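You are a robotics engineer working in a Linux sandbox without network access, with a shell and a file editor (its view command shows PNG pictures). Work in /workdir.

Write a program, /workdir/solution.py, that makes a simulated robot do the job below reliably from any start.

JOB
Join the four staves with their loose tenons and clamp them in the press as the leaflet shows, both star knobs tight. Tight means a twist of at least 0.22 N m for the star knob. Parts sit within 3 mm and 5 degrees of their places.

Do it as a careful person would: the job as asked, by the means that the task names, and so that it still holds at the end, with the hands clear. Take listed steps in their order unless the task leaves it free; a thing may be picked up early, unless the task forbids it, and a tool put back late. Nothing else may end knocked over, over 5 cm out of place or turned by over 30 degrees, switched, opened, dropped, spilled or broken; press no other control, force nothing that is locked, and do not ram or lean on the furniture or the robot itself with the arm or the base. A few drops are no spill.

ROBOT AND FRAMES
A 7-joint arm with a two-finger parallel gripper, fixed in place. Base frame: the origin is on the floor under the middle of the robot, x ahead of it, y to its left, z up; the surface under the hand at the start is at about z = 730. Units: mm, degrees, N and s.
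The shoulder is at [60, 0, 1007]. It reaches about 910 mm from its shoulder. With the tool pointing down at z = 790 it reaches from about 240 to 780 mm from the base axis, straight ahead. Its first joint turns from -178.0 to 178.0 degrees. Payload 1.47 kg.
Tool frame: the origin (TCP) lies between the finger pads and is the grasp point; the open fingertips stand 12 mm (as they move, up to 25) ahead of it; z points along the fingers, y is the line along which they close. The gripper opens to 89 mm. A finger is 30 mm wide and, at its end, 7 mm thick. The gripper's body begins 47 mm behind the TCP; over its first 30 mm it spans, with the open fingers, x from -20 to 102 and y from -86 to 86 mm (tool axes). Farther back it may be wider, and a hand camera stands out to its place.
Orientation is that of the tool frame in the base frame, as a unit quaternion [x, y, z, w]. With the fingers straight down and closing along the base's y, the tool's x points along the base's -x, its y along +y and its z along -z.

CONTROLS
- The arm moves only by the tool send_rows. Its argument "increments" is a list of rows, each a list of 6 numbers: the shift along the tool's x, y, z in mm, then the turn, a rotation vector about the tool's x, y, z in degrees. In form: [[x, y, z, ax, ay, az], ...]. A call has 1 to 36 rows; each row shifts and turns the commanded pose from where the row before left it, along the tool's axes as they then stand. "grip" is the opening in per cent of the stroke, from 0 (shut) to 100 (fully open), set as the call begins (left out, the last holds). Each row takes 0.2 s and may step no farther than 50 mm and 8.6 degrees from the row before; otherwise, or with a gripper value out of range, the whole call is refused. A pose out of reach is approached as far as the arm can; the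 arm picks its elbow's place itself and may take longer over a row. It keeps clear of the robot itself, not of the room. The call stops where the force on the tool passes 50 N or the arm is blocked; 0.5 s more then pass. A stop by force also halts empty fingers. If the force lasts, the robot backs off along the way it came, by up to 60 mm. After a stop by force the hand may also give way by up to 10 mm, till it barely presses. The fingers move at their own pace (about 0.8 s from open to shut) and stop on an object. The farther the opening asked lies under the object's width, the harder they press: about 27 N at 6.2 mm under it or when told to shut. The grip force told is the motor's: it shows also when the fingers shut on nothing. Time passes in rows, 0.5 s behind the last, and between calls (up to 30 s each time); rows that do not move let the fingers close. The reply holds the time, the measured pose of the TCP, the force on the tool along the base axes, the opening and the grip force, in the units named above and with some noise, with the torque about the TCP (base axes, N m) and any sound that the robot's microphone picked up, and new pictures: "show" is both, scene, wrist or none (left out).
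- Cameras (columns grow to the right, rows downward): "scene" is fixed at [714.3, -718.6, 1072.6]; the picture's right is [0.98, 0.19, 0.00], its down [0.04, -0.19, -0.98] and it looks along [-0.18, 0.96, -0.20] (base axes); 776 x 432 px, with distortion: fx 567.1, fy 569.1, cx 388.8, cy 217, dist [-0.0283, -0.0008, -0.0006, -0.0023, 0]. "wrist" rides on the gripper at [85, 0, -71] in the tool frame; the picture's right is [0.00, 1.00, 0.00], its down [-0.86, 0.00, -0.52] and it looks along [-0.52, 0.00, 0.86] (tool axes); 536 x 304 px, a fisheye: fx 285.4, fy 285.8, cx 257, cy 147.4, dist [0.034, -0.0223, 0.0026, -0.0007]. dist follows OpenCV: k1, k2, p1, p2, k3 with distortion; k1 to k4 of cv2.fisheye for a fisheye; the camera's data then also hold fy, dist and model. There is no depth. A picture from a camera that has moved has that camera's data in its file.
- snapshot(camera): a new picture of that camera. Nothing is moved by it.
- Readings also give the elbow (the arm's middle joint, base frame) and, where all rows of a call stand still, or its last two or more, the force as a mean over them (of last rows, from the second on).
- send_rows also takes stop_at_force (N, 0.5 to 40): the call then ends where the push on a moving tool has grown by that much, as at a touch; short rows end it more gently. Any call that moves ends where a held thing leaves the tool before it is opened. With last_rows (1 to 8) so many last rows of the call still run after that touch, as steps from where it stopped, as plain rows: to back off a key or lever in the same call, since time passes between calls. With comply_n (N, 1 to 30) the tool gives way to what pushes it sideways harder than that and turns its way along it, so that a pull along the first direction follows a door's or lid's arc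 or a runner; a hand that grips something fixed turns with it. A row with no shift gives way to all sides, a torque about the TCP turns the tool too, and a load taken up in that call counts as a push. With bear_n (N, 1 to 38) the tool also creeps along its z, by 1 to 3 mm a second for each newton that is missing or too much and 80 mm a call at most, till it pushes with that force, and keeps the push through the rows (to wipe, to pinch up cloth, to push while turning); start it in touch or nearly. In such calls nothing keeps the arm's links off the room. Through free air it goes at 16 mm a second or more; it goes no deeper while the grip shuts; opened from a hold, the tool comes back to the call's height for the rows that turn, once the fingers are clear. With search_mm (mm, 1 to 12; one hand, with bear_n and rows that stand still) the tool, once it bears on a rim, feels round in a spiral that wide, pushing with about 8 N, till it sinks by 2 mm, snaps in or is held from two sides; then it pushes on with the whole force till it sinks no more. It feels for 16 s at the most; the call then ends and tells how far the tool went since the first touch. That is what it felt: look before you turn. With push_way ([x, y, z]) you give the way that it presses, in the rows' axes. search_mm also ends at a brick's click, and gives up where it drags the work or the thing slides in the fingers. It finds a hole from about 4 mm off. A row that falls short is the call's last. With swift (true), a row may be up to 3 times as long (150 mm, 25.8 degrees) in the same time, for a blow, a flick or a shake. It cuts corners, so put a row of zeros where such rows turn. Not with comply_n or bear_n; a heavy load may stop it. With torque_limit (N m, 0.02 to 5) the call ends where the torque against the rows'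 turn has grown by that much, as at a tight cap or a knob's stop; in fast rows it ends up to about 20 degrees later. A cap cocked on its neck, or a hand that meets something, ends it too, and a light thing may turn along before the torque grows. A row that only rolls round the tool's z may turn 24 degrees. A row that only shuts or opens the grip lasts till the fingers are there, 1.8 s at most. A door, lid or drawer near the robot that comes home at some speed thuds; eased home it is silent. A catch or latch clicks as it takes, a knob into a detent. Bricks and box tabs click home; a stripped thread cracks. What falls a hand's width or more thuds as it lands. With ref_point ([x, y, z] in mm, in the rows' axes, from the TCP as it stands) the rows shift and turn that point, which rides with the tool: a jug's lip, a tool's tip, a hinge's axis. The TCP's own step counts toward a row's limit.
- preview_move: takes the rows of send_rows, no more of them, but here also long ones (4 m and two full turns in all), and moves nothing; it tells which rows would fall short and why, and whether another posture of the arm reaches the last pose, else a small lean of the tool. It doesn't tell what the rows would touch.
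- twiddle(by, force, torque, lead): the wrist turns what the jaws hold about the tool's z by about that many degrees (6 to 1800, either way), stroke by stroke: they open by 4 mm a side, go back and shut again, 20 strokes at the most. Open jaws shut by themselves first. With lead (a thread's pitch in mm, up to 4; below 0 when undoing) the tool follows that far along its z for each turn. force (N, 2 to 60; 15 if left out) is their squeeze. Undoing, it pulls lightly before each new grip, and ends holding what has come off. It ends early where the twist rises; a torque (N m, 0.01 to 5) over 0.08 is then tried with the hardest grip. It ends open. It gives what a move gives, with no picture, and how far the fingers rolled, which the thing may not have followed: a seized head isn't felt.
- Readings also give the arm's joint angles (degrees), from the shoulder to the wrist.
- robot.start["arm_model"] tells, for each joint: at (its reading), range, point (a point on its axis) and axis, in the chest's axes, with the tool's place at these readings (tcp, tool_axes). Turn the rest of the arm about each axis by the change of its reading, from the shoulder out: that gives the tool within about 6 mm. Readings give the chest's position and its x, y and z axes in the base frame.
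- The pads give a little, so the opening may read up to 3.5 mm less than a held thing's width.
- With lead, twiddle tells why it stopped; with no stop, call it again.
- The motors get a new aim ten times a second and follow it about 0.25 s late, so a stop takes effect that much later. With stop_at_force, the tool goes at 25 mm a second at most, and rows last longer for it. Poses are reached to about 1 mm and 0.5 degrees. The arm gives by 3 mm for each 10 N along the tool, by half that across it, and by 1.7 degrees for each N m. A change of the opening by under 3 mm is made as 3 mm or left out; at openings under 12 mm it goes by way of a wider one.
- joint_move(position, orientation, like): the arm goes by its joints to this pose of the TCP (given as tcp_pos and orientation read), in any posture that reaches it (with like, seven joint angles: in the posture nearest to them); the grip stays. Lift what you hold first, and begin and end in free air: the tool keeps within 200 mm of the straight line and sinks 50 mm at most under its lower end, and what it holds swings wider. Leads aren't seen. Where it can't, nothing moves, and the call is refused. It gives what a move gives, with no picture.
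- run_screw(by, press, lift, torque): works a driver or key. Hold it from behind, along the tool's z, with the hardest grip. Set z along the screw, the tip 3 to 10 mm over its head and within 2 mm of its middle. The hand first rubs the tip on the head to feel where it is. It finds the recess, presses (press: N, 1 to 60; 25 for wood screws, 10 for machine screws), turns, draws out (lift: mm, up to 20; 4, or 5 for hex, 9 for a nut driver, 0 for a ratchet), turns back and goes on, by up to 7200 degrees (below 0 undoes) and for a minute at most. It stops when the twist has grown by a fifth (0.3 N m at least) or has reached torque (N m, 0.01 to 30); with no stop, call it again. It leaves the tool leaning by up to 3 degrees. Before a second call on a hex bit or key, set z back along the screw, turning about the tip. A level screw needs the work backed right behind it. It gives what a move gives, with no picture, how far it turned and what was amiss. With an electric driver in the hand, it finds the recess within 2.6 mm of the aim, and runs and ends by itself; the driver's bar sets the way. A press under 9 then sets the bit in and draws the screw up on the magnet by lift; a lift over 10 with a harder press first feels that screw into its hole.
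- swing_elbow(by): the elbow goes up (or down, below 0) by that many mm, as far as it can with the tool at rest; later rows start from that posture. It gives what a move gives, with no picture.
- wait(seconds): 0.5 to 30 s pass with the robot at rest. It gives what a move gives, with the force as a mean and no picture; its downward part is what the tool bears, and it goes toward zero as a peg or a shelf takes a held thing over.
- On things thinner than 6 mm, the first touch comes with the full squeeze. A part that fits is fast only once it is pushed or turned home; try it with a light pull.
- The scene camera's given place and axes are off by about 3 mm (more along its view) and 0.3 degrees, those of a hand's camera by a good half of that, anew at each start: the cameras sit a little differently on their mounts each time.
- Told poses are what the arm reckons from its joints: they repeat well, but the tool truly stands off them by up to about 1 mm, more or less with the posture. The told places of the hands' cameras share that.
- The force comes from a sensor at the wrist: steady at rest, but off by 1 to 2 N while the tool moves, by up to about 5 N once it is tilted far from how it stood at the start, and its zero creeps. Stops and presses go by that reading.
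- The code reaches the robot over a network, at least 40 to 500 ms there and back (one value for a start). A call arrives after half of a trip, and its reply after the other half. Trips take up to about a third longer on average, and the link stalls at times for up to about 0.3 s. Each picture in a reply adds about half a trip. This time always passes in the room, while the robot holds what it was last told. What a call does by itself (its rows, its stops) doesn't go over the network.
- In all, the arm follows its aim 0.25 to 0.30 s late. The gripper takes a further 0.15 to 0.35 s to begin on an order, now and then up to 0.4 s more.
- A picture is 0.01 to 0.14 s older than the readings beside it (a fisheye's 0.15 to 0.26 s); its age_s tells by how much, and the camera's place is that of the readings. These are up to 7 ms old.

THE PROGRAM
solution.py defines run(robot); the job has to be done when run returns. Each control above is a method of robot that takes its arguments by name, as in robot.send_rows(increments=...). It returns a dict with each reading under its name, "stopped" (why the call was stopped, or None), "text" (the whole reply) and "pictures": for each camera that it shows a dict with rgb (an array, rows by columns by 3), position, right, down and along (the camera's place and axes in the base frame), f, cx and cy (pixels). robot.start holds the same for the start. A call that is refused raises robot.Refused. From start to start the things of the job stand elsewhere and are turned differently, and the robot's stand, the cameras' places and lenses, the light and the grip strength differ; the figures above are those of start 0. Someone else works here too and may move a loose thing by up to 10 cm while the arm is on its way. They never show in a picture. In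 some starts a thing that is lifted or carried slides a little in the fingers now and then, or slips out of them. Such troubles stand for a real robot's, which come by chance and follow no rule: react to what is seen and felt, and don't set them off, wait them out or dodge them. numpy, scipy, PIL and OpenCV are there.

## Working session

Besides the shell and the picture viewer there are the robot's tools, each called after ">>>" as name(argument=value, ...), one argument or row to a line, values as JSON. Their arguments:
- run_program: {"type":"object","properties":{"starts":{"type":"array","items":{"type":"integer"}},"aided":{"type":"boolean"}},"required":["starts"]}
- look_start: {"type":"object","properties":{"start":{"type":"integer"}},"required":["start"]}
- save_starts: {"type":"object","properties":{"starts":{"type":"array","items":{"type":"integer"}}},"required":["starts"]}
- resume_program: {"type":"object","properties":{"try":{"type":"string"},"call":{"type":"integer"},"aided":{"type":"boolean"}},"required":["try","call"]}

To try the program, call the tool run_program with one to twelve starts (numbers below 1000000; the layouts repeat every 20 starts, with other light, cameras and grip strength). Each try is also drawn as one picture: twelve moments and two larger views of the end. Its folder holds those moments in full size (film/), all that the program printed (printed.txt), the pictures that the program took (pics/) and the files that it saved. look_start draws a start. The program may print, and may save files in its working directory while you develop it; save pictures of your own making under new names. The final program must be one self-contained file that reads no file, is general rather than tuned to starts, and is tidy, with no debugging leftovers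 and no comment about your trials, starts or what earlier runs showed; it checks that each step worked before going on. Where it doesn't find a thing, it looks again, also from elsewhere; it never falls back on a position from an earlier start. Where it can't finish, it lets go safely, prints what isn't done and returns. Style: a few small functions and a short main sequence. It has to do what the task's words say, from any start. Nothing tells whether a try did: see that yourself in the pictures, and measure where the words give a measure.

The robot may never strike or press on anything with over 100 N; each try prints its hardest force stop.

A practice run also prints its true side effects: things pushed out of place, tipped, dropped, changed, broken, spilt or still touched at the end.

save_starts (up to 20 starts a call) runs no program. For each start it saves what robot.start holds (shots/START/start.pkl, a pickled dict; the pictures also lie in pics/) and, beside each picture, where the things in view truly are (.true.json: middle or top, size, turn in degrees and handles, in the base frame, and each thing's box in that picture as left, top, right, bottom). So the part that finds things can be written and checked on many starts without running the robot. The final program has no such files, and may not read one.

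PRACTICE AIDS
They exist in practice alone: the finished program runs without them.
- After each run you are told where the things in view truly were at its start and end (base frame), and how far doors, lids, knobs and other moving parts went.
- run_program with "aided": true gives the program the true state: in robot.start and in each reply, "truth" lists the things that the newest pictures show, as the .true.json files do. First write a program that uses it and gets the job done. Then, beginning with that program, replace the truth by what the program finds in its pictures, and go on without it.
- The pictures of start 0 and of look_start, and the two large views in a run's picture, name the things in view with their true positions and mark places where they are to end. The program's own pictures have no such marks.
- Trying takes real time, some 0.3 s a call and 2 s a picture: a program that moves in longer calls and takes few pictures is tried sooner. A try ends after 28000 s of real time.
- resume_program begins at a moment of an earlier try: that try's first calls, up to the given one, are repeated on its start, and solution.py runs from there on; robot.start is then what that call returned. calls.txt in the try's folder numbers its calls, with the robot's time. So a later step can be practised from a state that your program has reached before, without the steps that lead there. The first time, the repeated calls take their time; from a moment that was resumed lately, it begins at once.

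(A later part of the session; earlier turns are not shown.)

```bash
cd /workdir; cat src/a_*.py src/b_*.py src/e_*.py
```

```text
"""Stack four staves with loose tenons in the panel press; clamp them with bar, spacers and knobs.

Poses are 4x4 matrices in the base frame (mm, degrees). A thing's own frame lies in the middle
of its top face, with x along its length and z up.
"""
from contextlib import suppress
from copy import copy
from dataclasses import dataclass
from functools import cache
from itertools import product
from typing import NamedTuple

import cv2
import numpy as np
from numpy.linalg import inv, norm
from scipy.spatial.transform import Rotation


class Trouble(Exception):
    """A step did not work out."""


def expect(condition, complaint):
    if not condition:
        raise Trouble(complaint)


# ---------------------------------------------------------------- geometry

def rigid(rotation, position):
    pose = np.eye(4)
    pose[:3, :3], pose[:3, 3] = rotation, position
    return pose


def frame(x=0, y=0, z=0, yaw=0, pitch=0, roll=0):
    return rigid(Rotation.from_euler("ZYX", [yaw, pitch, roll], degrees=True).as_matrix(), [x, y, z])


def from_row(row):
    """The pose for a shift and a rotation vector."""
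    return rigid(cv2.Rodrigues(np.radians(row[3:]))[0], row[:3])


def to_row(pose):
    return np.r_[pose[:3, 3], Rotation.from_matrix(pose[:3, :3]).as_rotvec(degrees=True)]


def apply(pose, points):
    return points @ pose[:3, :3].T + pose[:3, 3]


def raised(pose, height):
    return frame(z=height) @ pose


def apart(pose, other):
    return norm((pose - other)[:3, 3])


def unit(vectors):
    return vectors / (norm(vectors, axis=-1, keepdims=True) + 1e-9)


def heading(vector):
    return np.degrees(np.arctan2(vector[1], vector[0]))


def tilt(pose):
    return np.degrees(np.arccos(np.clip(pose[2, 2], -1, 1)))


def lattice(*spans, spacing=9):
    """Points that fill a box, given its span along each axis."""
    return np.array(list(product(*(np.linspace(a, b, 2 + int(abs(b - a) / spacing)) for a, b in spans))))


def rectangle(length, width):
    return np.array([[1, -1], [1, 1], [-1, 1], [-1, -1]]) * [length / 2, width / 2]


def circle(diameter, sides=16, lobes=0):
    angle = np.arange(sides) * 2 * np.pi / sides
    return (diameter / 2 + lobes * np.cos(6 * angle))[:, None] * np.c_[np.cos(angle), np.sin(angle)]


def oblong(length, width):
    end = circle(width, 8)[[6, 7, 0, 1, 2]] + [(length - width) / 2, 0]
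    return np.r_[end, -end]


# ---------------------------------------------------------------- the parts and the job

def prism_edges(outline, wall):
    """Samples on the edges of an upright prism: point, tangent and the normals of both faces."""
    up, samples = np.array([0, 0, 1.0]), []
    corners = np.c_[outline, np.zeros(len(outline))]
    for before, corner, after in zip(np.roll(corners, 1, 0), corners, np.roll(corners, -1, 0)):
        along, count = unit(after - corner), max(1, int(norm(after - corner) ** 0.6))
        side, last_side = np.cross(along, up), np.cross(unit(corner - before), up)
        tops = corner + np.outer((np.arange(count) + 0.8) / (count + 0.6), after - corner)
        samples += [[top, along, up, side if wall else up] for top in tops]
        if wall:
            samples += [[top - wall * up, along, -up, side] for top in tops]
            samples += [[corner - share * wall * up, up, last_side, side] for share in (0.25, 0.5, 0.75)]
    return np.array(samples)


def moved_edges(pose, edges):
    return edges @ pose[:3, :3].T + np.r_[pose[None, :3, 3], np.zeros((3, 3))]


class Shape:
    """A prism with holes in its top and bottom faces.

    colour: log brightness, log red/green and log green/blue, all against those of the mat.
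    wall: how much of the height shows as a side wall. bite: how far the fingers reach down it.
    extras: further solid boxes, as (middle, size).
    """

    def __init__(self, outline, height, colour, holes=(), holes_below=(), wall=None, bite=0, extras=()):
        self.outline, self.height, self.colour, self.bite = outline, height, np.float32(colour), bite
        self.length, self.width = np.ptp(outline, axis=0)
        self.round, self.long = self.length < 1.2 * self.width, self.length > 200
        self.holes, self.holes_below, self.wall = holes, holes_below, wall or height
        self.edges = np.concatenate([prism_edges(outline, self.wall), *(prism_edges(hole, 0) for hole in holes),
                                     *(moved_edges(self.face(2), prism_edges(hole, 0)) for hole in holes_below)])
        self.boxes = [((0, 0, -height / 2), (self.length, self.width, height)), *extras]

    def face(self, quarter):
        """The frame of the top (0), the bottom (2) or a side (1, 3), with z pointing out of it."""
        return frame(z=-self.height / 2, roll=90 * quarter) @ frame(z=(self.height, self.width)[quarter % 2] / 2)

    def joined(self, *others):
        """This shape with others set on it, each given as (shape, pose)."""
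        whole = copy(self)
        for shape, pose in others:
            whole.edges = np.r_[whole.edges, moved_edges(pose, shape.edges)]
            whole.boxes = whole.boxes + [(apply(pose, np.array(middle)), size) for middle, size in shape.boxes]
        return whole

    def points(self):
        return np.r_[self.edges[:, 0], [[0, 0, -self.height]]]


def pair(outline, x):
    return [outline + [x, 0], outline - [x, 0]] if x else []


def stave(height, mortises_above, mortises_below, colour):
    mortise = oblong(20.6, 6.6)
    return Shape(rectangle(228, 18), height, colour, pair(mortise, mortises_above), pair(mortise, mortises_below), bite=22)


def star_knob(colour):
    star = Shape(circle(37, 36, lobes=2.4), 13, colour, [BORE], bite=15)
    knob = star.joined((Shape(circle(18, 12), 10, colour, (), [BORE]), frame(z=-13)))
    knob.height = 23
    return knob


ROD_X, ROD_HEIGHT, BORE = 138, 185, circle(9.4, 8)
RODS_AND_FEET = [((x, 0, ROD_HEIGHT / 2), (8, 8, ROD_HEIGHT)) for x in (-ROD_X, ROD_X)] + [((0, 0, -36), (280, 150, 12))]
WALL_AND_WINDOW = [((-740, 93, 0), (4000, 200, 2000)), ((0, 70, 500), (1200, 200, 1000)), ((0, 45, 10), (1200, 200, 20))]
SHAPES = {
    "sill": Shape(rectangle(1200, 200), 30, (0, 0, 0), extras=WALL_AND_WINDOW),
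    "mat": Shape(rectangle(860, 330), 10, (0, 0, 0), extras=[((0, 0, -60), (3000, 3000, 100))]),
    "leaflet": Shape(rectangle(420, 297), 100, (0.7, 0.41, 0.09), wall=0.5, extras=[((0, 0, 0), (420, 297, 8))]),
    "press": Shape(rectangle(320, 80), 42, (0.63, 0.56, 0.30), [rectangle(228.8, 18.8)], wall=30, extras=RODS_AND_FEET),
    "block": Shape(rectangle(150, 90), 17, (0.53, 0.51, 0.20)),
    "walnut": stave(42, 70, 0, (-0.24, 0.65, 0.22)),
    "maple": stave(34, 45, 70, (0.87, 0.43, 0.17)),
    "cherry": stave(36, 80, 45, (0.06, 0.92, 0.40)),
    "beech": stave(38, 0, 80, (0.58, 0.60, 0.37)),
    "bar": Shape(rectangle(320, 32), 22, (0.35, 0.61, 0.45), *[pair(circle(10.6, 8), ROD_X)] * 2, bite=17),
    "tenon": Shape(oblong(20, 6), 30, (0.34, 0.60, 0.31), bite=12.5),
    "spacer": Shape(circle(24), 10, (0.74, 0.40, 0.07), [BORE], [BORE], bite=7.5),
    "knob": star_knob((-0.58, 0.37, 0.02)),
}
STAVES, EITHER_WAY_UP = {"walnut", "maple", "cherry", "beech"}, {"bar", "tenon", "spacer"}
SOCKETS = [frame(x, y, 18) for x in (-50, 0, 50) for y in (-24, 24)]
SILL_FROM_MAT = frame(740, 405, 248)


@dataclass(eq=False)
class Thing:
    """Something on the table; base is the thing that it sits in or on and moves with."""
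    name: str
    pose: np.ndarray
    base: "Thing" = None

    @property
    def shape(self):
        return SHAPES[self.name]


class Step(NamedTuple):
    """A part's top goes to (x, 0, z) in the frame of the press; its slot, tenons or rods take it in by depth."""
    part: str
    x: float
    z: float
    depth: float


JOB = [
    Step("walnut", 0, 30, 12), Step("tenon", -70, 45, 15), Step("tenon", 70, 45, 15),
    Step("maple", 0, 64, 15), Step("tenon", -45, 79, 15), Step("tenon", 45, 79, 15),
    Step("cherry", 0, 100, 15), Step("tenon", -80, 115, 15), Step("tenon", 80, 115, 15),
    Step("beech", 0, 138, 15),
    Step("bar", 0, 160, 47),
    Step("spacer", -ROD_X, 170, 25), Step("spacer", ROD_X, 170, 25),
    Step("knob", -ROD_X, 201, 7.5), Step("knob", ROD_X, 201, 7.5),
]


# ---------------------------------------------------------------- the arm and its hand

SHOULDER = np.array([60, 0, 0])
STROKE = 89
STILL = [0.0] * 6


def fingertip(opening):
    return 25 - 13 * (opening / STROKE) ** 3


@cache
def hand_points(opening):
    """Points that fill the fingers, their links, the gripper's body, the camera and the wrist, in the tool's frame."""
    gap, tip = opening / 2, fingertip(opening)
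    half = [((-15, 15), (gap, gap + 7), (tip - 13, tip)), ((-15, 15), (gap, gap + 14), (-12, tip - 13)),
            ((-15, 15), (gap, gap + 20), (-22, -12)), ((-15, 15), (gap, gap + 32), (-32, -20)),
            ((-15, 15), (0, 52 + 0.39 * opening), (-75, -32)), ((-35, 35), (0, 50), (-150, -45)),
            ((-56, -35), (0, 18), (-120, -82)), ((72, 108), (0, 18), (-100, -62))]
    points = np.concatenate([lattice(*spans) for spans in half])
    return np.r_[points, points * [1, -1, 1], lattice((-45, 45), (-45, 45), (-260, -150), spacing=31)]


class Arm:
    """The robot, with its latest readings, the pose it was last told, the part in its hand and the walls it keeps off."""

    def __init__(self, robot):
        self.robot, self.model = robot, {key: np.array(value) for key, value in robot.start["arm_model"].items()}
        self.chest = rigid(np.transpose(robot.start["chest axes"]), robot.start["chest position"])
        self.part, self.hold, self.walls = None, None, []
        self.read(robot.start)
        camera = robot.start["pictures"]["wrist"]
        axes = Rotation.from_matrix([camera[axis] for axis in ("right", "down", "along")]).as_matrix().T
        self.aim, self.mount = self.pose, inv(self.pose) @ rigid(axes, camera["position"])

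    def read(self, reply):
        self.pose = rigid(Rotation.from_quat(reply["orientation"]).as_matrix(), reply["tcp_pos"])
        self.opening, self.squeezing = reply["opening"], reply["finger_force"] > 5
        self.angles, self.stopped = np.array(reply["joint angles"]), reply["stopped"] or ""
        if self.stopped:
            self.aim = self.pose
        if self.part and ("left the tool" in self.stopped or self.opening < 3):
            part, self.part = self.part, None
            if norm((self.pose - part.pose)[:2, 3]) > 40:
                part.pose, part.base = self.pose @ inv(self.hold), None
            raise Trouble(f"the {part.name} slipped out of the fingers")

    def call(self, control, **arguments):
        try:
            self.read(getattr(self.robot, control)(**arguments))
        except self.robot.Refused as refusal:
            self.aim = self.pose
            raise Trouble(f"a move was refused: {refusal}") from refusal

    def load(self):
        """Points that fill the held part, in the tool's frame."""
        return apply(inv(self.hold), self.part.shape.points()) if self.part else np.zeros((0, 3))

    def chain(self, angles):
        """The tool's pose at these joint angles, and a point and the direction of each joint's axis."""
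        pose, points, axes = self.chest, [], []
        for point, axis, turn in zip(self.model["point"], self.model["axis"], angles - self.model["at"]):
            points.append(apply(pose, point))
            axes.append(pose[:3, :3] @ axis)
            spin = cv2.Rodrigues(axis * np.radians(turn))[0]
            pose = pose @ rigid(spin, point - spin @ point)
        return pose @ rigid(self.model["tool_axes"].T, self.model["tcp"]), np.array(points), np.array(axes)

    def solve(self, goal):
        """Joint angles for a pose, with the elbow up and well short of stretched; None if there are none."""
        azimuth = heading(goal[:3, 3] - SHOULDER)
        angles = np.array([azimuth, 10, 0, 100, 0, 60, (azimuth - heading(goal[:, 1]) + 90) % 360 - 180])
        free, (low, high) = [0, 1, 3, 4, 5, 6], self.model["range"].T
        for _ in range(25):
            pose, points, axes = self.chain(angles)
            error = np.r_[(goal - pose)[:3, 3], 200 * cv2.Rodrigues(goal[:3, :3] @ pose[:3, :3].T)[0].ravel()]
            if norm(error) < 0.5:
                angles[6] = (angles[6] + 180) % 360 - 180
                return angles if angles[3] > 36 and np.all((low + 3 < angles) & (angles < high - 3)) else None
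            slopes = np.c_[np.cross(axes, pose[:3, 3] - points), 200 * axes][free]
            step = np.degrees(np.linalg.solve(slopes @ slopes.T + 25 * np.eye(6), slopes @ error))
            angles[free] += step * min(1, 20 / np.abs(step).max())
        return None

    def send(self, rows, **options):
        self.call("send_rows", increments=np.array(rows).tolist(), **options)

    def glide(self, *poses, step=50, turn=8, **options):
        """Go through the poses in straight lines, in one call."""
        rows = []
        for pose in poses:
            change = to_row(inv(self.aim) @ pose)
            count = int(max(norm(change[:3]) / step, norm(change[3:]) / turn)) + 1
            way = [from_row(change * index / count) for index in range(count + 1)]
            rows += [to_row(inv(here) @ there) for here, there in zip(way, way[1:])]
            self.aim = pose
        self.send(rows + [STILL], **options)

    def go(self, *poses, **options):
        """Glide through free air and make sure of the last pose."""
        self.glide(*poses, **options)
        if not self.stopped and apart(self.pose, poses[-1]) > 1.5:
            self.aim = self.pose
            self.glide(poses[-1], **options)
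        expect(not self.stopped and apart(self.pose, poses[-1]) < 4, "the hand was held up on its way")

    def swing(self, goal):
        """Go by the joints, high over the table."""
        angles = self.solve(goal)
        expect(angles is not None, "a place is out of reach")
        turn = Rotation.from_matrix(goal[:3, :3]).as_quat()
        self.aim = goal
        self.call("joint_move", position=goal[:3, 3].tolist(), orientation=turn.tolist(), like=angles.tolist())
        expect(apart(self.pose, goal) < 10, "the arm was held up on its way")

    def grip(self, opening):
        self.send([STILL], grip=min(100, 100 * opening / STROKE))

    def look(self):
        """A view past the fingers and their load."""
        self.call("wait", seconds=0.5)
        view = View(self.robot.snapshot(camera="wrist")["pictures"]["wrist"], self.pose @ self.mount)
        finger = lattice((-17, 17), (self.opening / 2 - 1, self.opening / 2 + 22), (-45, fingertip(self.opening) + 2))
        for side in (1, -1):
            view.hide(apply(self.pose, finger * [1, side, 1]))
        if self.part:
            view.hide(apply(self.pose, self.load() * [1, 1.2, 1]))
        return view
```

```bash
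cd /workdir; cat src/f_*.py src/g_*.py
```

```text
# ---------------------------------------------------------------- planning grasps

TRAVEL_HEIGHT = 1025
STRAIGHT_LIFT, HOVER, LOOKOUT = 30, 60, 90
RELEASE = 14
# The ways to put a part down, as (pitch, roll), the handiest first. From a lean it drops flat.
POSTURES = {"spacer": [(0, 0), (35, 0), (90, 0)], "knob": [(0, 0), (10, 0), (48, 0), (90, 0)],
            "bar": [(0, 0), (0, 51), (0, 90)], "tenon": [(0, 0), (0, 90)], "stave": [(0, 0), (90, 0), (0, 90)]}


class Grasp(NamedTuple):
    """hold is the tool's pose in the frame of the face it comes from; the jaws close along that frame's y."""
    cost: float
    face: np.ndarray
    hold: np.ndarray
    width: float
    opening: float


@cache
def grasps(shape):
    """The ways to take a part between the fingers, the plainest first."""
    if shape.round:
        faces, leans = product((0, 2), range(0, 360, 30)), (0, 10, -10, 20, -20, 30, -30, 45, 55, 65, 80)
        ways = [*product(leans, (0,), (0,), (1, 0.7)), *product(leans[:3], (7, -7), (0,), (1, 0.7))]
    elif shape.long:
        faces, leans = product(range(4), (0, 180)), (0, 8, -8, 16, -16, 24, 32, 45)
        ways = list(product(leans, (0, 20, 40), (0, 8, -8), (1,)))
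    else:
        faces, leans = [*product((0, 2), (0, 180)), *product((1, 3), (90, 270))], (0, 8, -8, 16, -16, 24, 32, 45, 55, 62)
        ways = list(product(leans, (0, 9), (0,), (1,)))
    found = []
    for quarter, twist in faces:
        face = shape.face(quarter) @ frame(yaw=twist)
        _, width, thickness = np.ptp(apply(inv(face), shape.points()), axis=0).round()
        for lean, shift, roll, depth in ways:
            side, beyond = -1 if lean < 0 else 1, max(15 - abs(lean) / 3, 4 - abs(lean) / 9)
            corner = frame(side * beyond + shift, 0, -min(shape.bite * depth, thickness - 1), roll=roll)
            hold = corner @ frame(pitch=180 + lean) @ frame(15 * side, 0, -fingertip(width))
            cost = abs(lean) / 4 + 25 * abs(shift) / shape.length + abs(roll) + 20 * (1 - depth)
            cost += 30 * (shape.round and width > shape.width + 2)
            found += [Grasp(cost, face, hold, width, width + 22), Grasp(cost + 4, face, hold, width, width + 11)]
    return sorted(found, key=lambda grasp: grasp.cost)


def settled(face, hold):
    """The tool's pose in the part's frame, once the jaws have centred the part and turned its sides flat."""
    return face @ frame(hold[0, 3], 0, hold[2, 3], pitch=np.degrees(np.arctan2(hold[0, 2], hold[2, 2])))


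def alike(part, pose):
    """A pose of a part, and the others that will do as well."""
    sides = [pose, pose @ part.shape.face(2)] if part.name in EITHER_WAY_UP else [pose]
    return [side @ frame(yaw=yaw) for side in sides for yaw in range(0, 360, 30 if part.shape.round else 180)]


def resting_poses(part, things):
    """For each posture of a part, its poses on the freest spots of the mat in easy reach."""
    mat, shape = things[0], part.shape
    places = apply(mat.pose, lattice((-380, 380), (-110, 110), (0, 0), spacing=20)[::2])
    strain = np.abs(norm((places - SHOULDER)[:, :2], axis=1) - 470) / 8
    for pitch, roll in POSTURES.get(part.name, POSTURES["stave"]):
        poses = []
        for yaw in range(0, 1 if shape.round and not pitch else 360, 30):
            pose = set_down(shape, frame(yaw=heading(mat.pose[:, 0]) + yaw, pitch=pitch, roll=roll), 0)
            points = places[:, None] + apply(pose, shape.points()[::7])
            free = room(points.reshape(-1, 3), things[1:], 1).reshape(len(places), -1).min(1)
            ease = np.where(free > 12, np.minimum(free, 100) - strain, -np.inf)
            poses.append((ease.max(), frame(*places[ease.argmax()]) @ pose))
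        poses.sort(key=score_of, reverse=True)
        yield [same for ease, pose in poses if ease > -np.inf for same in alike(part, pose)]


def drawn_in(arm, pose):
    """The pose, moved toward the robot as far as it takes to reach it and to keep well off the walls."""
    inward = unit((SHOULDER - pose[:3, 3])[:2])
    poses = (frame(*inward * shift) @ pose for shift in range(0, 300, 20))
    clear = (near for near in poses if room(apply(near, hand_points(STROKE)), arm.walls, 0.4).min() > 30)
    return next((near for near in clear if arm.solve(near) is not None), pose)


def way_up(arm, tool, load):
    """Poses that lead from the tool's up to where hand and load clear everything on the table."""
    rise = TRAVEL_HEIGHT - apply(tool, np.r_[hand_points(0), load])[:, 2].min()
    heights = [STRAIGHT_LIFT, *np.linspace(HOVER, max(rise, HOVER), 5)]
    return [raised(tool, STRAIGHT_LIFT)] + [drawn_in(arm, raised(tool, height)) for height in heights]


def crowding(arm, tool, points, things):
    """How close things come to the arm and to points that ride on the tool; infinite if there is no room."""
    points = apply(tool, points)
    if points[:, 2].min() < TABLE_HEIGHT - 3 or (angles := arm.solve(tool)) is None:
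        return np.inf
    joints = arm.chain(angles)[1]
    limbs = np.r_[np.linspace(joints[3], joints[5], 8), np.linspace(joints[6], apply(tool, np.array([0, 0, -247])), 4)]
    from_robot = norm((points - SHOULDER)[:, :2], axis=1).min() - 80
    from_walls = room(points, arm.walls, 1).min() - 8
    gap = min(room(points, things).min(), room(limbs, things + arm.walls, 1).min() - 58, from_robot, from_walls)
    return np.inf if gap < 2 else max(0, 30 / gap - 3) + max(0, 52 - angles[3]) / 4


def awkwardness(arm, tool, opening, part, hold, things):
    """The cost of taking or leaving a part with the tool at a pose, the way up from there included."""
    hand = hand_points(opening)
    cost = crowding(arm, tool, hand, things)
    if cost < np.inf:
        load = apply(inv(hold), part.shape.points())
        loaded = hand if part.shape.round or part.name == "bar" else np.r_[hand, load]
        cost += max(crowding(arm, pose, loaded if index > 2 else hand, things) for index, pose in enumerate(way_up(arm, tool, load)))
    return cost


def slants(poses, hold):
    """For each pose of a part, the cost of the tool's slant: it should point down, with its jaws closing level."""
    _, across, down, _ = (np.reshape(poses, (-1, 4, 4))[:, 2] @ hold).T
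    lean = np.degrees(np.arccos(np.clip(-down, -1, 1)))
    return np.where((lean < 72) & (np.abs(across) < 0.7), 40 * np.abs(across) + np.maximum(lean - 45, 0), np.inf).round()


def easiest_goal(arm, part, hold, width, goals, things):
    """(cost, pose) of the goal at which a held part is left most easily."""
    best = np.inf, None
    for slant, goal in sorted(zip(slants(goals, hold), goals), key=score_of)[:30]:
        if slant + 0.5 < score_of(best):
            best = min(best, (slant + awkwardness(arm, goal @ hold, width + RELEASE, part, hold, things), goal), key=score_of)
    return best


def easiest_grasp(arm, part, goals, things, limit=120):
    """The grasp with which a part is best taken and brought to one of the goals; None if none costs less than the limit."""
    best = None
    for grasp in grasps(part.shape):
        hold, held = grasp.face @ grasp.hold, settled(grasp.face, grasp.hold)
        cost, least_more = grasp.cost + slants(part.pose, hold)[0], slants(goals, held).min(initial=np.inf)
        if cost + least_more < limit:
            cost += awkwardness(arm, part.pose @ hold, grasp.opening, part, hold, things)
        if cost + least_more < limit:
            cost += score_of(easiest_goal(arm, part, held, grasp.width, goals, things))
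            if cost < limit:
                limit, best = cost, grasp
    return best


# ---------------------------------------------------------------- looking around

LOOSE = ["block", "walnut", "maple", "cherry", "bar", "beech", "spacer", "spacer", "knob", "knob"]
SEEN, SURE = 0.33, 0.55
LIFTS = (0, 22, 44)


def named(things, name):
    return next(thing for thing in things if thing.name == name)


def besides(things, thing):
    return [other for other in things if other is not thing and other.base is not thing]


def place_at(things, thing, pose):
    """Note where a thing is now; what sits in or on it has gone along."""
    riders = [rider for rider in things if rider.base is thing]
    if riders and pose[:3, 0] @ thing.pose[:3, 0] < 0:
        pose = pose @ frame(yaw=180)
    for rider in riders:
        rider.pose = pose @ inv(thing.pose) @ rider.pose
    thing.pose = pose


def with_riders(things, thing):
    """A thing's shape, together with whatever sits in or on it."""
    return thing.shape.joined(*((rider.shape, inv(thing.pose) @ rider.pose) for rider in things if rider.base is thing))


def correct(views, things, thing, enough=SEEN):
    """Take a thing's exact pose from a close look. Returns whether it was seen where expected."""
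    met, pose = refit(views, with_riders(things, thing), thing.pose)
    if there := met > enough and apart(pose, thing.pose) < 8:
        place_at(things, thing, pose)
    return there


def look_down(arm, azimuth, radius):
    low = frame(*SHOULDER[:2], 900, azimuth) @ frame(np.clip(radius, 330, 610), yaw=-90, pitch=210)
    arm.swing(way_up(arm, low, arm.load())[-1])
    return arm.look()


def sweep(arm, radius):
    """Views along an arc over the table, to both sides as far as the mat goes."""
    views, start = [], heading(arm.pose[:3, 3] - SHOULDER)
    step = -20 if start > 0 else 20
    for azimuths in (np.arange(start, 8 * step, step), np.arange(start - step, -8 * step, -step)):
        for azimuth in azimuths:
            views.append(look_down(arm, azimuth, radius))
            if not views[-1].shows_mat and any(view.shows_mat for view in views):
                break
    return views


def look_at(arm, pose, sides=(40, -100)):
    """Views of a place from above, taken so far to its sides."""
    offset = pose[:2, 3] - SHOULDER[:2]
    return [look_down(arm, heading(offset) + np.degrees(side / max(330, norm(offset))), norm(offset)) for side in sides]


def seek(arm, name, others, views, met, pose):
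    """The pose of a thing, given the best match so far. While in doubt, look closer, then over the whole table."""
    for radius in (560, 400, None):
        if met < SURE and pose is not None:
            views += look_at(arm, pose)
            met, pose = find(views[-2:], name, others, pose, LIFTS)
        if met < SURE and radius:
            views += sweep(arm, radius)
            met, pose = find(views, name, others, None, LIFTS)
    expect(met > SEEN, f"the {name} is nowhere to be seen")
    return pose


def locate(arm, things, thing):
    """Look at a thing where it was, and for it if it has gone. Of a stave, also see which way up it is."""
    others, shape, views = besides(things, thing), thing.shape, look_at(arm, thing.pose)
    match = (0, None) if shape.round else refit(views, with_riders(things, thing), thing.pose)
    if score_of(match) < SURE:
        match = max(match, find(views, thing.name, others, thing.pose), key=score_of)
    pose = seek(arm, thing.name, others, views, *match)
    if thing.name in STAVES:
        if abs(pose[2, 2]) < 0.5:
            views += [view for side in (170, -170) for view in look_at(arm, pose @ frame(z=side), (-30,))]
        if darkness_of_holes(views, shape, pose @ shape.face(2)) > darkness_of_holes(views, shape, pose) + 0.05:
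            pose = pose @ shape.face(2)
    place_at(things, thing, pose)
    return views


def calibrate(arm, press):
    """Find how the camera sits on its mount from views of the press from both ends, far and near."""
    views = []
    for end in (press.pose, press.pose @ frame(yaw=180)):
        high, level, low = end @ frame(30, 0, 268, pitch=210), end @ frame(0, 0, 268, pitch=180), end @ frame(0, 0, 100, pitch=180)
        if arm.solve(low) is not None:
            for pose in (high, level):
                arm.swing(drawn_in(arm, pose))
                views.append(arm.look())
            expect(refit(views[-2:], press.shape, press.pose)[0] > SEEN, "the press is not where it was seen")
            arm.go(low)
            views.append(arm.look())
            arm.go(drawn_in(arm, level))
    spread = [5, 5, 2, 0.01, 0.01, 2, 3, 3, 3, 0.3, 0.3, 0.3]
    met, pose, correction = fit(views, press.shape, press.pose, spread, (8, 6, 4, 3, 2, 2, 2))
    expect(met > 0.45, "the views of the press do not agree")
    press.pose, arm.mount = pose, arm.mount @ correction
    return correction


def survey(arm, things):
    """Find everything on the table."""
    views = sweep(arm, 500)
    mat = find_mat(views)
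    things[:], arm.walls = [mat, *find_leaflet(views, mat)], [Thing("sill", mat.pose @ SILL_FROM_MAT)]
    for name in ["press"] + LOOSE:
        things.append(Thing(name, seek(arm, name, things, views, *find(views, name, things))))
        if name == "press":
            correction = calibrate(arm, things[-1])
            for view in views:
                view.camera = view.camera @ correction
            mat.pose[2, 3] = things[-1].pose[2, 3] - things[-1].shape.height
            mat.pose = refit(views, mat.shape, mat.pose)[1]
    block = named(things, "block")
    things += [Thing("tenon", block.pose @ socket, block) for socket in SOCKETS]


def locate_press(arm, things):
    """Look for the press, with all that is on it, around where it was."""
    press = named(things, "press")
    views, shape = look_at(arm, press.pose, (130, -170)), with_riders(things, press)
    match = refit(views, shape, press.pose)
    if score_of(match) < SURE:
        guesses = (press.pose @ frame(x, y, yaw=yaw) for x, y, yaw in product(range(-100, 101, 25), range(-110, 111, 11), (-4, 4)))
        rough = best_of(fit(views, shape, guess, [15, 8, 0.1, 0.001, 0.001, 4], (12, 8, 5, 3)) for guess in guesses)
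        match = refit(views, shape, rough)
    expect(score_of(match) > SEEN, "the press is nowhere to be seen")
    place_at(things, press, match[1])


def watch_press(arm, things):
    """See from beside the press, past whatever is in the hand, where exactly it stands."""
    press, poses = named(things, "press"), []
    for end in (press.pose, press.pose @ frame(yaw=180)):
        aside = -130 * np.sign(end[:2, 1] @ end[:2, 3])
        poses.append(way_up(arm, end @ frame(-70, aside, pitch=180), arm.load())[-1])
    arm.swing(min(poses, key=lambda pose: (arm.solve(pose) is None, -pose[:3, 0] @ arm.pose[:3, 0])))
    if not correct([arm.look()], things, press):
        locate_press(arm, things)
```

```bash
cd /workdir; cat src/h_*.py
```

```text
# ---------------------------------------------------------------- handling the parts

NUDGES = np.array(sorted(product(range(-2, 3), range(-2, 3), (0, 1, -1)), key=norm)[:31]) * [1.2, 0.9, 0.4]
THREAD_PITCH, THREAD_TRAVEL = 1.25, 7.5
CLOSING_TORQUE = 0.35


def descend(arm, tool, **options):
    """Come down from the travelling height to hover over a pose of the tool."""
    way, hover = way_up(arm, tool, arm.load()), drawn_in(arm, raised(tool, HOVER if arm.part else LOOKOUT))
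    if arm.part and arm.part.shape.long and arm.pose[:3, 2] @ tool[:3, 2] < 0.8:
        arm.go(drawn_in(arm, raised(arm.pose, HOVER)))
    arm.swing(way[-1])
    arm.go(*(pose for pose in way[-2::-1] if pose[2, 3] > hover[2, 3]), hover, **options)


def ascend(arm):
    if apply(arm.pose, np.r_[hand_points(0), arm.load()])[:, 2].min() < TRAVEL_HEIGHT - 20:
        arm.go(*way_up(arm, arm.pose, arm.load()))


def close_on(arm, things, part, grasp):
    """Check the part's place from close by, and shut the fingers on it. Returns the tool's pose in its frame."""
    descend(arm, part.pose @ grasp.face @ grasp.hold, grip=100 * grasp.opening / STROKE)
    landmark = part.base if part.name == "tenon" and part.base else part
    expect(correct([arm.look()], things, landmark), f"the {landmark.name} is not where it was seen")
    tool = part.pose @ grasp.face @ grasp.hold
    arm.go(*way_up(arm, tool, arm.load())[2::-1])
    arm.glide(tool, step=5, stop_at_force=8)
    expect(apart(arm.pose, tool) < 3, f"the fingers were held up over the {part.name}")
    arm.grip(0)
    expect(abs(arm.opening - grasp.width) < 3, f"the fingers did not close on the {part.name} properly")
    return settled(grasp.face, inv(part.pose @ grasp.face) @ arm.pose)


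def take(arm, things, part, grasp):
    arm.hold, arm.part = close_on(arm, things, part, grasp), part
    arm.glide(raised(arm.pose, 20), step=7)
    ascend(arm)
    part.base = None


def carry(arm, things, goals):
    """Bring the held part over the handiest of some goals. Returns that goal, or None if the hand fits at none."""
    part = arm.part
    goal = easiest_goal(arm, part, arm.hold, round(arm.opening), goals, besides(things, part))[1]
    if goal is not None:
        part.pose = goal
        descend(arm, goal @ arm.hold)
    return goal


def let_go(arm):
    """Open the fingers, draw them back and rise until the part shows below them."""
    arm.part = None
    arm.grip(arm.opening + RELEASE)
    back = arm.pose @ frame(z=-25)
    arm.go(back, *way_up(arm, back, arm.load())[:3])


def set_aside(arm, things):
    """Put the held part down on the mat, in the handiest posture that the hold allows."""
    part = arm.part
    expect(any(carry(arm, things, goals) is not None for goals in resting_poses(part, besides(things, part))),
           f"there is no place to put the {part.name} down")
    arm.glide(raised(part.pose @ arm.hold, -6), step=4, stop_at_force=5)
    let_go(arm)
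    ascend(arm)


def touch(arm, tool, start, end, force=2.5):
    """Lower the held part gently, between two heights of the tool over a pose. Returns the height at which it rests."""
    above = raised(tool, start)
    arm.glide(raised(arm.pose, max(0, (above - arm.pose)[2, 3])), above, step=2.5)
    arm.glide(raised(tool, end), step=1.5, stop_at_force=force)
    return (arm.pose - tool)[2, 3]


def find_way_in(arm, goal, rim):
    """Try at and around a goal until the held part sinks past the rim. Returns whether it did."""
    for count, (x, y, yaw) in enumerate(NUDGES):
        if touch(arm, goal @ frame(x, y, yaw=yaw) @ arm.hold, rim + 5, rim - 7) < rim - 5.5:
            return True
        if count % 7 == 6 and len(arm.part.shape.holes_below) < 2:
            for _ in range(2):
                arm.send([STILL] * 3, bear_n=10, search_mm=4, push_way=(-arm.pose[2, :3]).tolist())
                if (arm.pose - goal @ arm.hold)[2, 3] < rim - 6.5:
                    return True
    return False


def seat(arm, goal, depth):
    """Feel how high the rim of the held part's place is, find the way in and push the part home."""
    tool, name = goal @ arm.hold, arm.part.name
    rim = touch(arm, tool @ frame(y=6), depth + 12, depth - 10)
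    if abs(rim - depth) > 2.5:
        rim = touch(arm, tool @ frame(y=6), rim + 5, depth - 10, force=7)
    expect(rim > depth - 9 and find_way_in(arm, goal, rim), f"the {name} found no way in")
    home = raised(arm.pose, (tool - arm.pose)[2, 3] + rim - depth)
    for _ in range(3):
        if (arm.pose - home)[2, 3] > 1.5:
            arm.glide(raised(home, -1), step=2, stop_at_force=5)
    expect((arm.pose - home)[2, 3] < 4, f"the {name} did not go all the way in")


def goal_of(things, step):
    return named(things, "press").pose @ frame(step.x, 0, step.z)


def confirm(views, things, part, step):
    """Whether a part is seen in its place in the press; if so, it belongs to the press from now on."""
    press, goal = named(things, "press"), goal_of(things, step)
    if part.name == "knob":
        goal = frame(*goal[:3, 3], heading(part.pose[:, 0]))
    met, pose = refit(views, part.shape, goal)
    if fills_hole(views, goal) if part.name == "tenon" else met > SEEN and apart(pose, goal) < 3.5:
        part.pose, part.base = goal, press
    return part.base is press


def install(arm, things, part, step):
    """Fit the held part, let go of it and see that it sits in its place."""
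    watch_press(arm, things)
    goal = carry(arm, things, alike(part, goal_of(things, step)))
    expect(goal is not None, f"the hand cannot bring the {part.name} to its place")
    if not part.shape.long:
        offset = inv(goal_of(things, step)) @ goal
        correct([arm.look()], things, named(things, "press"), SURE)
        goal = goal_of(things, step) @ offset
    seat(arm, goal, step.depth)
    let_go(arm)
    views = [arm.look()]
    ascend(arm)
    expect(confirm(views, things, part, step), f"the {part.name} does not sit in its place")


def rearrange(arm, things, part):
    """Move a part that lies awkwardly, so that it lies handier."""
    others = besides(things, part)
    choices = (easiest_grasp(arm, part, goals, others) for goals in resting_poses(part, others))
    grasp = next(filter(None, choices), None)
    expect(grasp, f"the hand cannot get at the {part.name}")
    take(arm, things, part, grasp)
    set_aside(arm, things)


def assemble(arm, things, step):
    """Fetch the part of a step and fit it."""
    press = named(things, "press")
    loose = [thing for thing in things if thing.name == step.part and thing.base is not press]
    part = min(loose, key=lambda thing: apart(thing.pose, goal_of(things, step)))
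    if apart(part.pose, goal_of(things, step)) < 45:
        locate_press(arm, things)
        if confirm(look_at(arm, part.pose), things, part, step):
            return
    for _ in range(5):
        if not part.base or not fills_hole(locate(arm, things, part.base), part.pose):
            part.base = None
            locate(arm, things, part)
        goals = alike(part, goal_of(things, step)) if abs(part.pose[2, 2]) > 0.96 or not part.shape.round else []
        if grasp := easiest_grasp(arm, part, goals, besides(things, part), 40):
            take(arm, things, part, grasp)
            return install(arm, things, part, step)
        rearrange(arm, things, part)
    raise Trouble(f"the {part.name} does not come to lie handily")


def stroke(arm, knob, hold, travel):
    """Turn the gripped knob as far as the wrist goes, or down by so much. Returns whether it came tight."""
    start = arm.angles[6]
    count = 3 * min(int((170 - start) / 60), 1 + int(6 * travel / THREAD_PITCH))
    rows = [[0, 0, 1, 0, 0, 0]] + [[0, 0, THREAD_PITCH / 18, 0, 0, 20]] * count + [[0, 0, -1, 0, 0, 0], STILL]
    arm.send(rows, torque_limit=CLOSING_TORQUE)
    arm.aim, sunk = arm.pose, THREAD_PITCH * (arm.angles[6] - start) / 360
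    knob.pose = frame(*knob.pose[:3, 3] - [0, 0, sunk], heading((arm.pose @ inv(hold))[:, 0]))
    return "torque" in arm.stopped


def screw_down(arm, things, step, travel):
    """Turn a knob until it is so far down its rod, or tight. Returns whether it is tight, and how far down it is."""
    watch_press(arm, things)
    goal = goal_of(things, step)
    knob = min((thing for thing in things if thing.name == "knob"), key=lambda thing: apart(thing.pose, goal))
    plain = [(arm.solve(knob.pose @ grasp.face @ grasp.hold), grasp) for grasp in grasps(knob.shape) if grasp.cost == 0]
    hold = close_on(arm, things, knob, min(plain, key=lambda pair: np.inf if pair[0] is None else pair[0][6])[1])
    first, wrist, level = arm.pose, arm.angles[6], knob.pose[2, 3]
    while not (tight := stroke(arm, knob, hold, travel - (goal - knob.pose)[2, 3])) and (goal - knob.pose)[2, 3] < travel:
        arm.grip(knob.shape.length + RELEASE)
        arm.send([[0, 0, 0, 0, 0, -20]] * round((arm.angles[6] - wrist) / 20) + [STILL])
        arm.aim = arm.pose
        arm.go(raised(first, knob.pose[2, 3] - level))
        arm.grip(0)
    if not tight:
        arm.glide(raised(arm.pose, 4), step=1, stop_at_force=3)
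    on_thread, down = bool(arm.stopped), (goal - knob.pose)[2, 3]
    arm.grip(knob.shape.length + RELEASE)
    ascend(arm)
    if not on_thread:
        knob.pose = raised(knob.pose, down)
        raise Trouble("a knob has not taken its thread")
    return tight, down


def run_down(arm, things, step):
    """Bring a knob nearly onto its spacer, so that tightening the other one cannot lever the bar up."""
    screw_down(arm, things, step, THREAD_TRAVEL - 1)


def tighten(arm, things, step):
    tight, down = screw_down(arm, things, step, THREAD_TRAVEL + 3)
    expect(tight and down > THREAD_TRAVEL - 3, "a knob is not down and tight")


def free_hand(arm, things):
    """Bring the hand up, empty; a part that it holds is put down on the mat."""
    if arm.squeezing and not arm.part:
        arm.grip(arm.opening + RELEASE)
    ascend(arm)
    if arm.part:
        set_aside(arm, things)


def persevere(arm, things, task, *details):
    """Carry out a task, taking it up again after trouble. Returns whether it is done."""
    for _ in range(8):
        try:
            free_hand(arm, things)
            task(arm, things, *details)
            return True
        except Trouble as trouble:
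            print(trouble)
    with suppress(Trouble):
        free_hand(arm, things)
    return False


def run(robot):
    arm, things = Arm(robot), []
    left, right = JOB[-2:]
    tasks = [(survey,), *((assemble, step) for step in JOB), (run_down, right), *((tighten, step) for step in (left, right) * 2)]
    while tasks and persevere(arm, things, *tasks[0]):
        tasks.pop(0)
    for task, *steps in tasks:
        print("not done:", task.__name__, *(step.part for step in steps))
```

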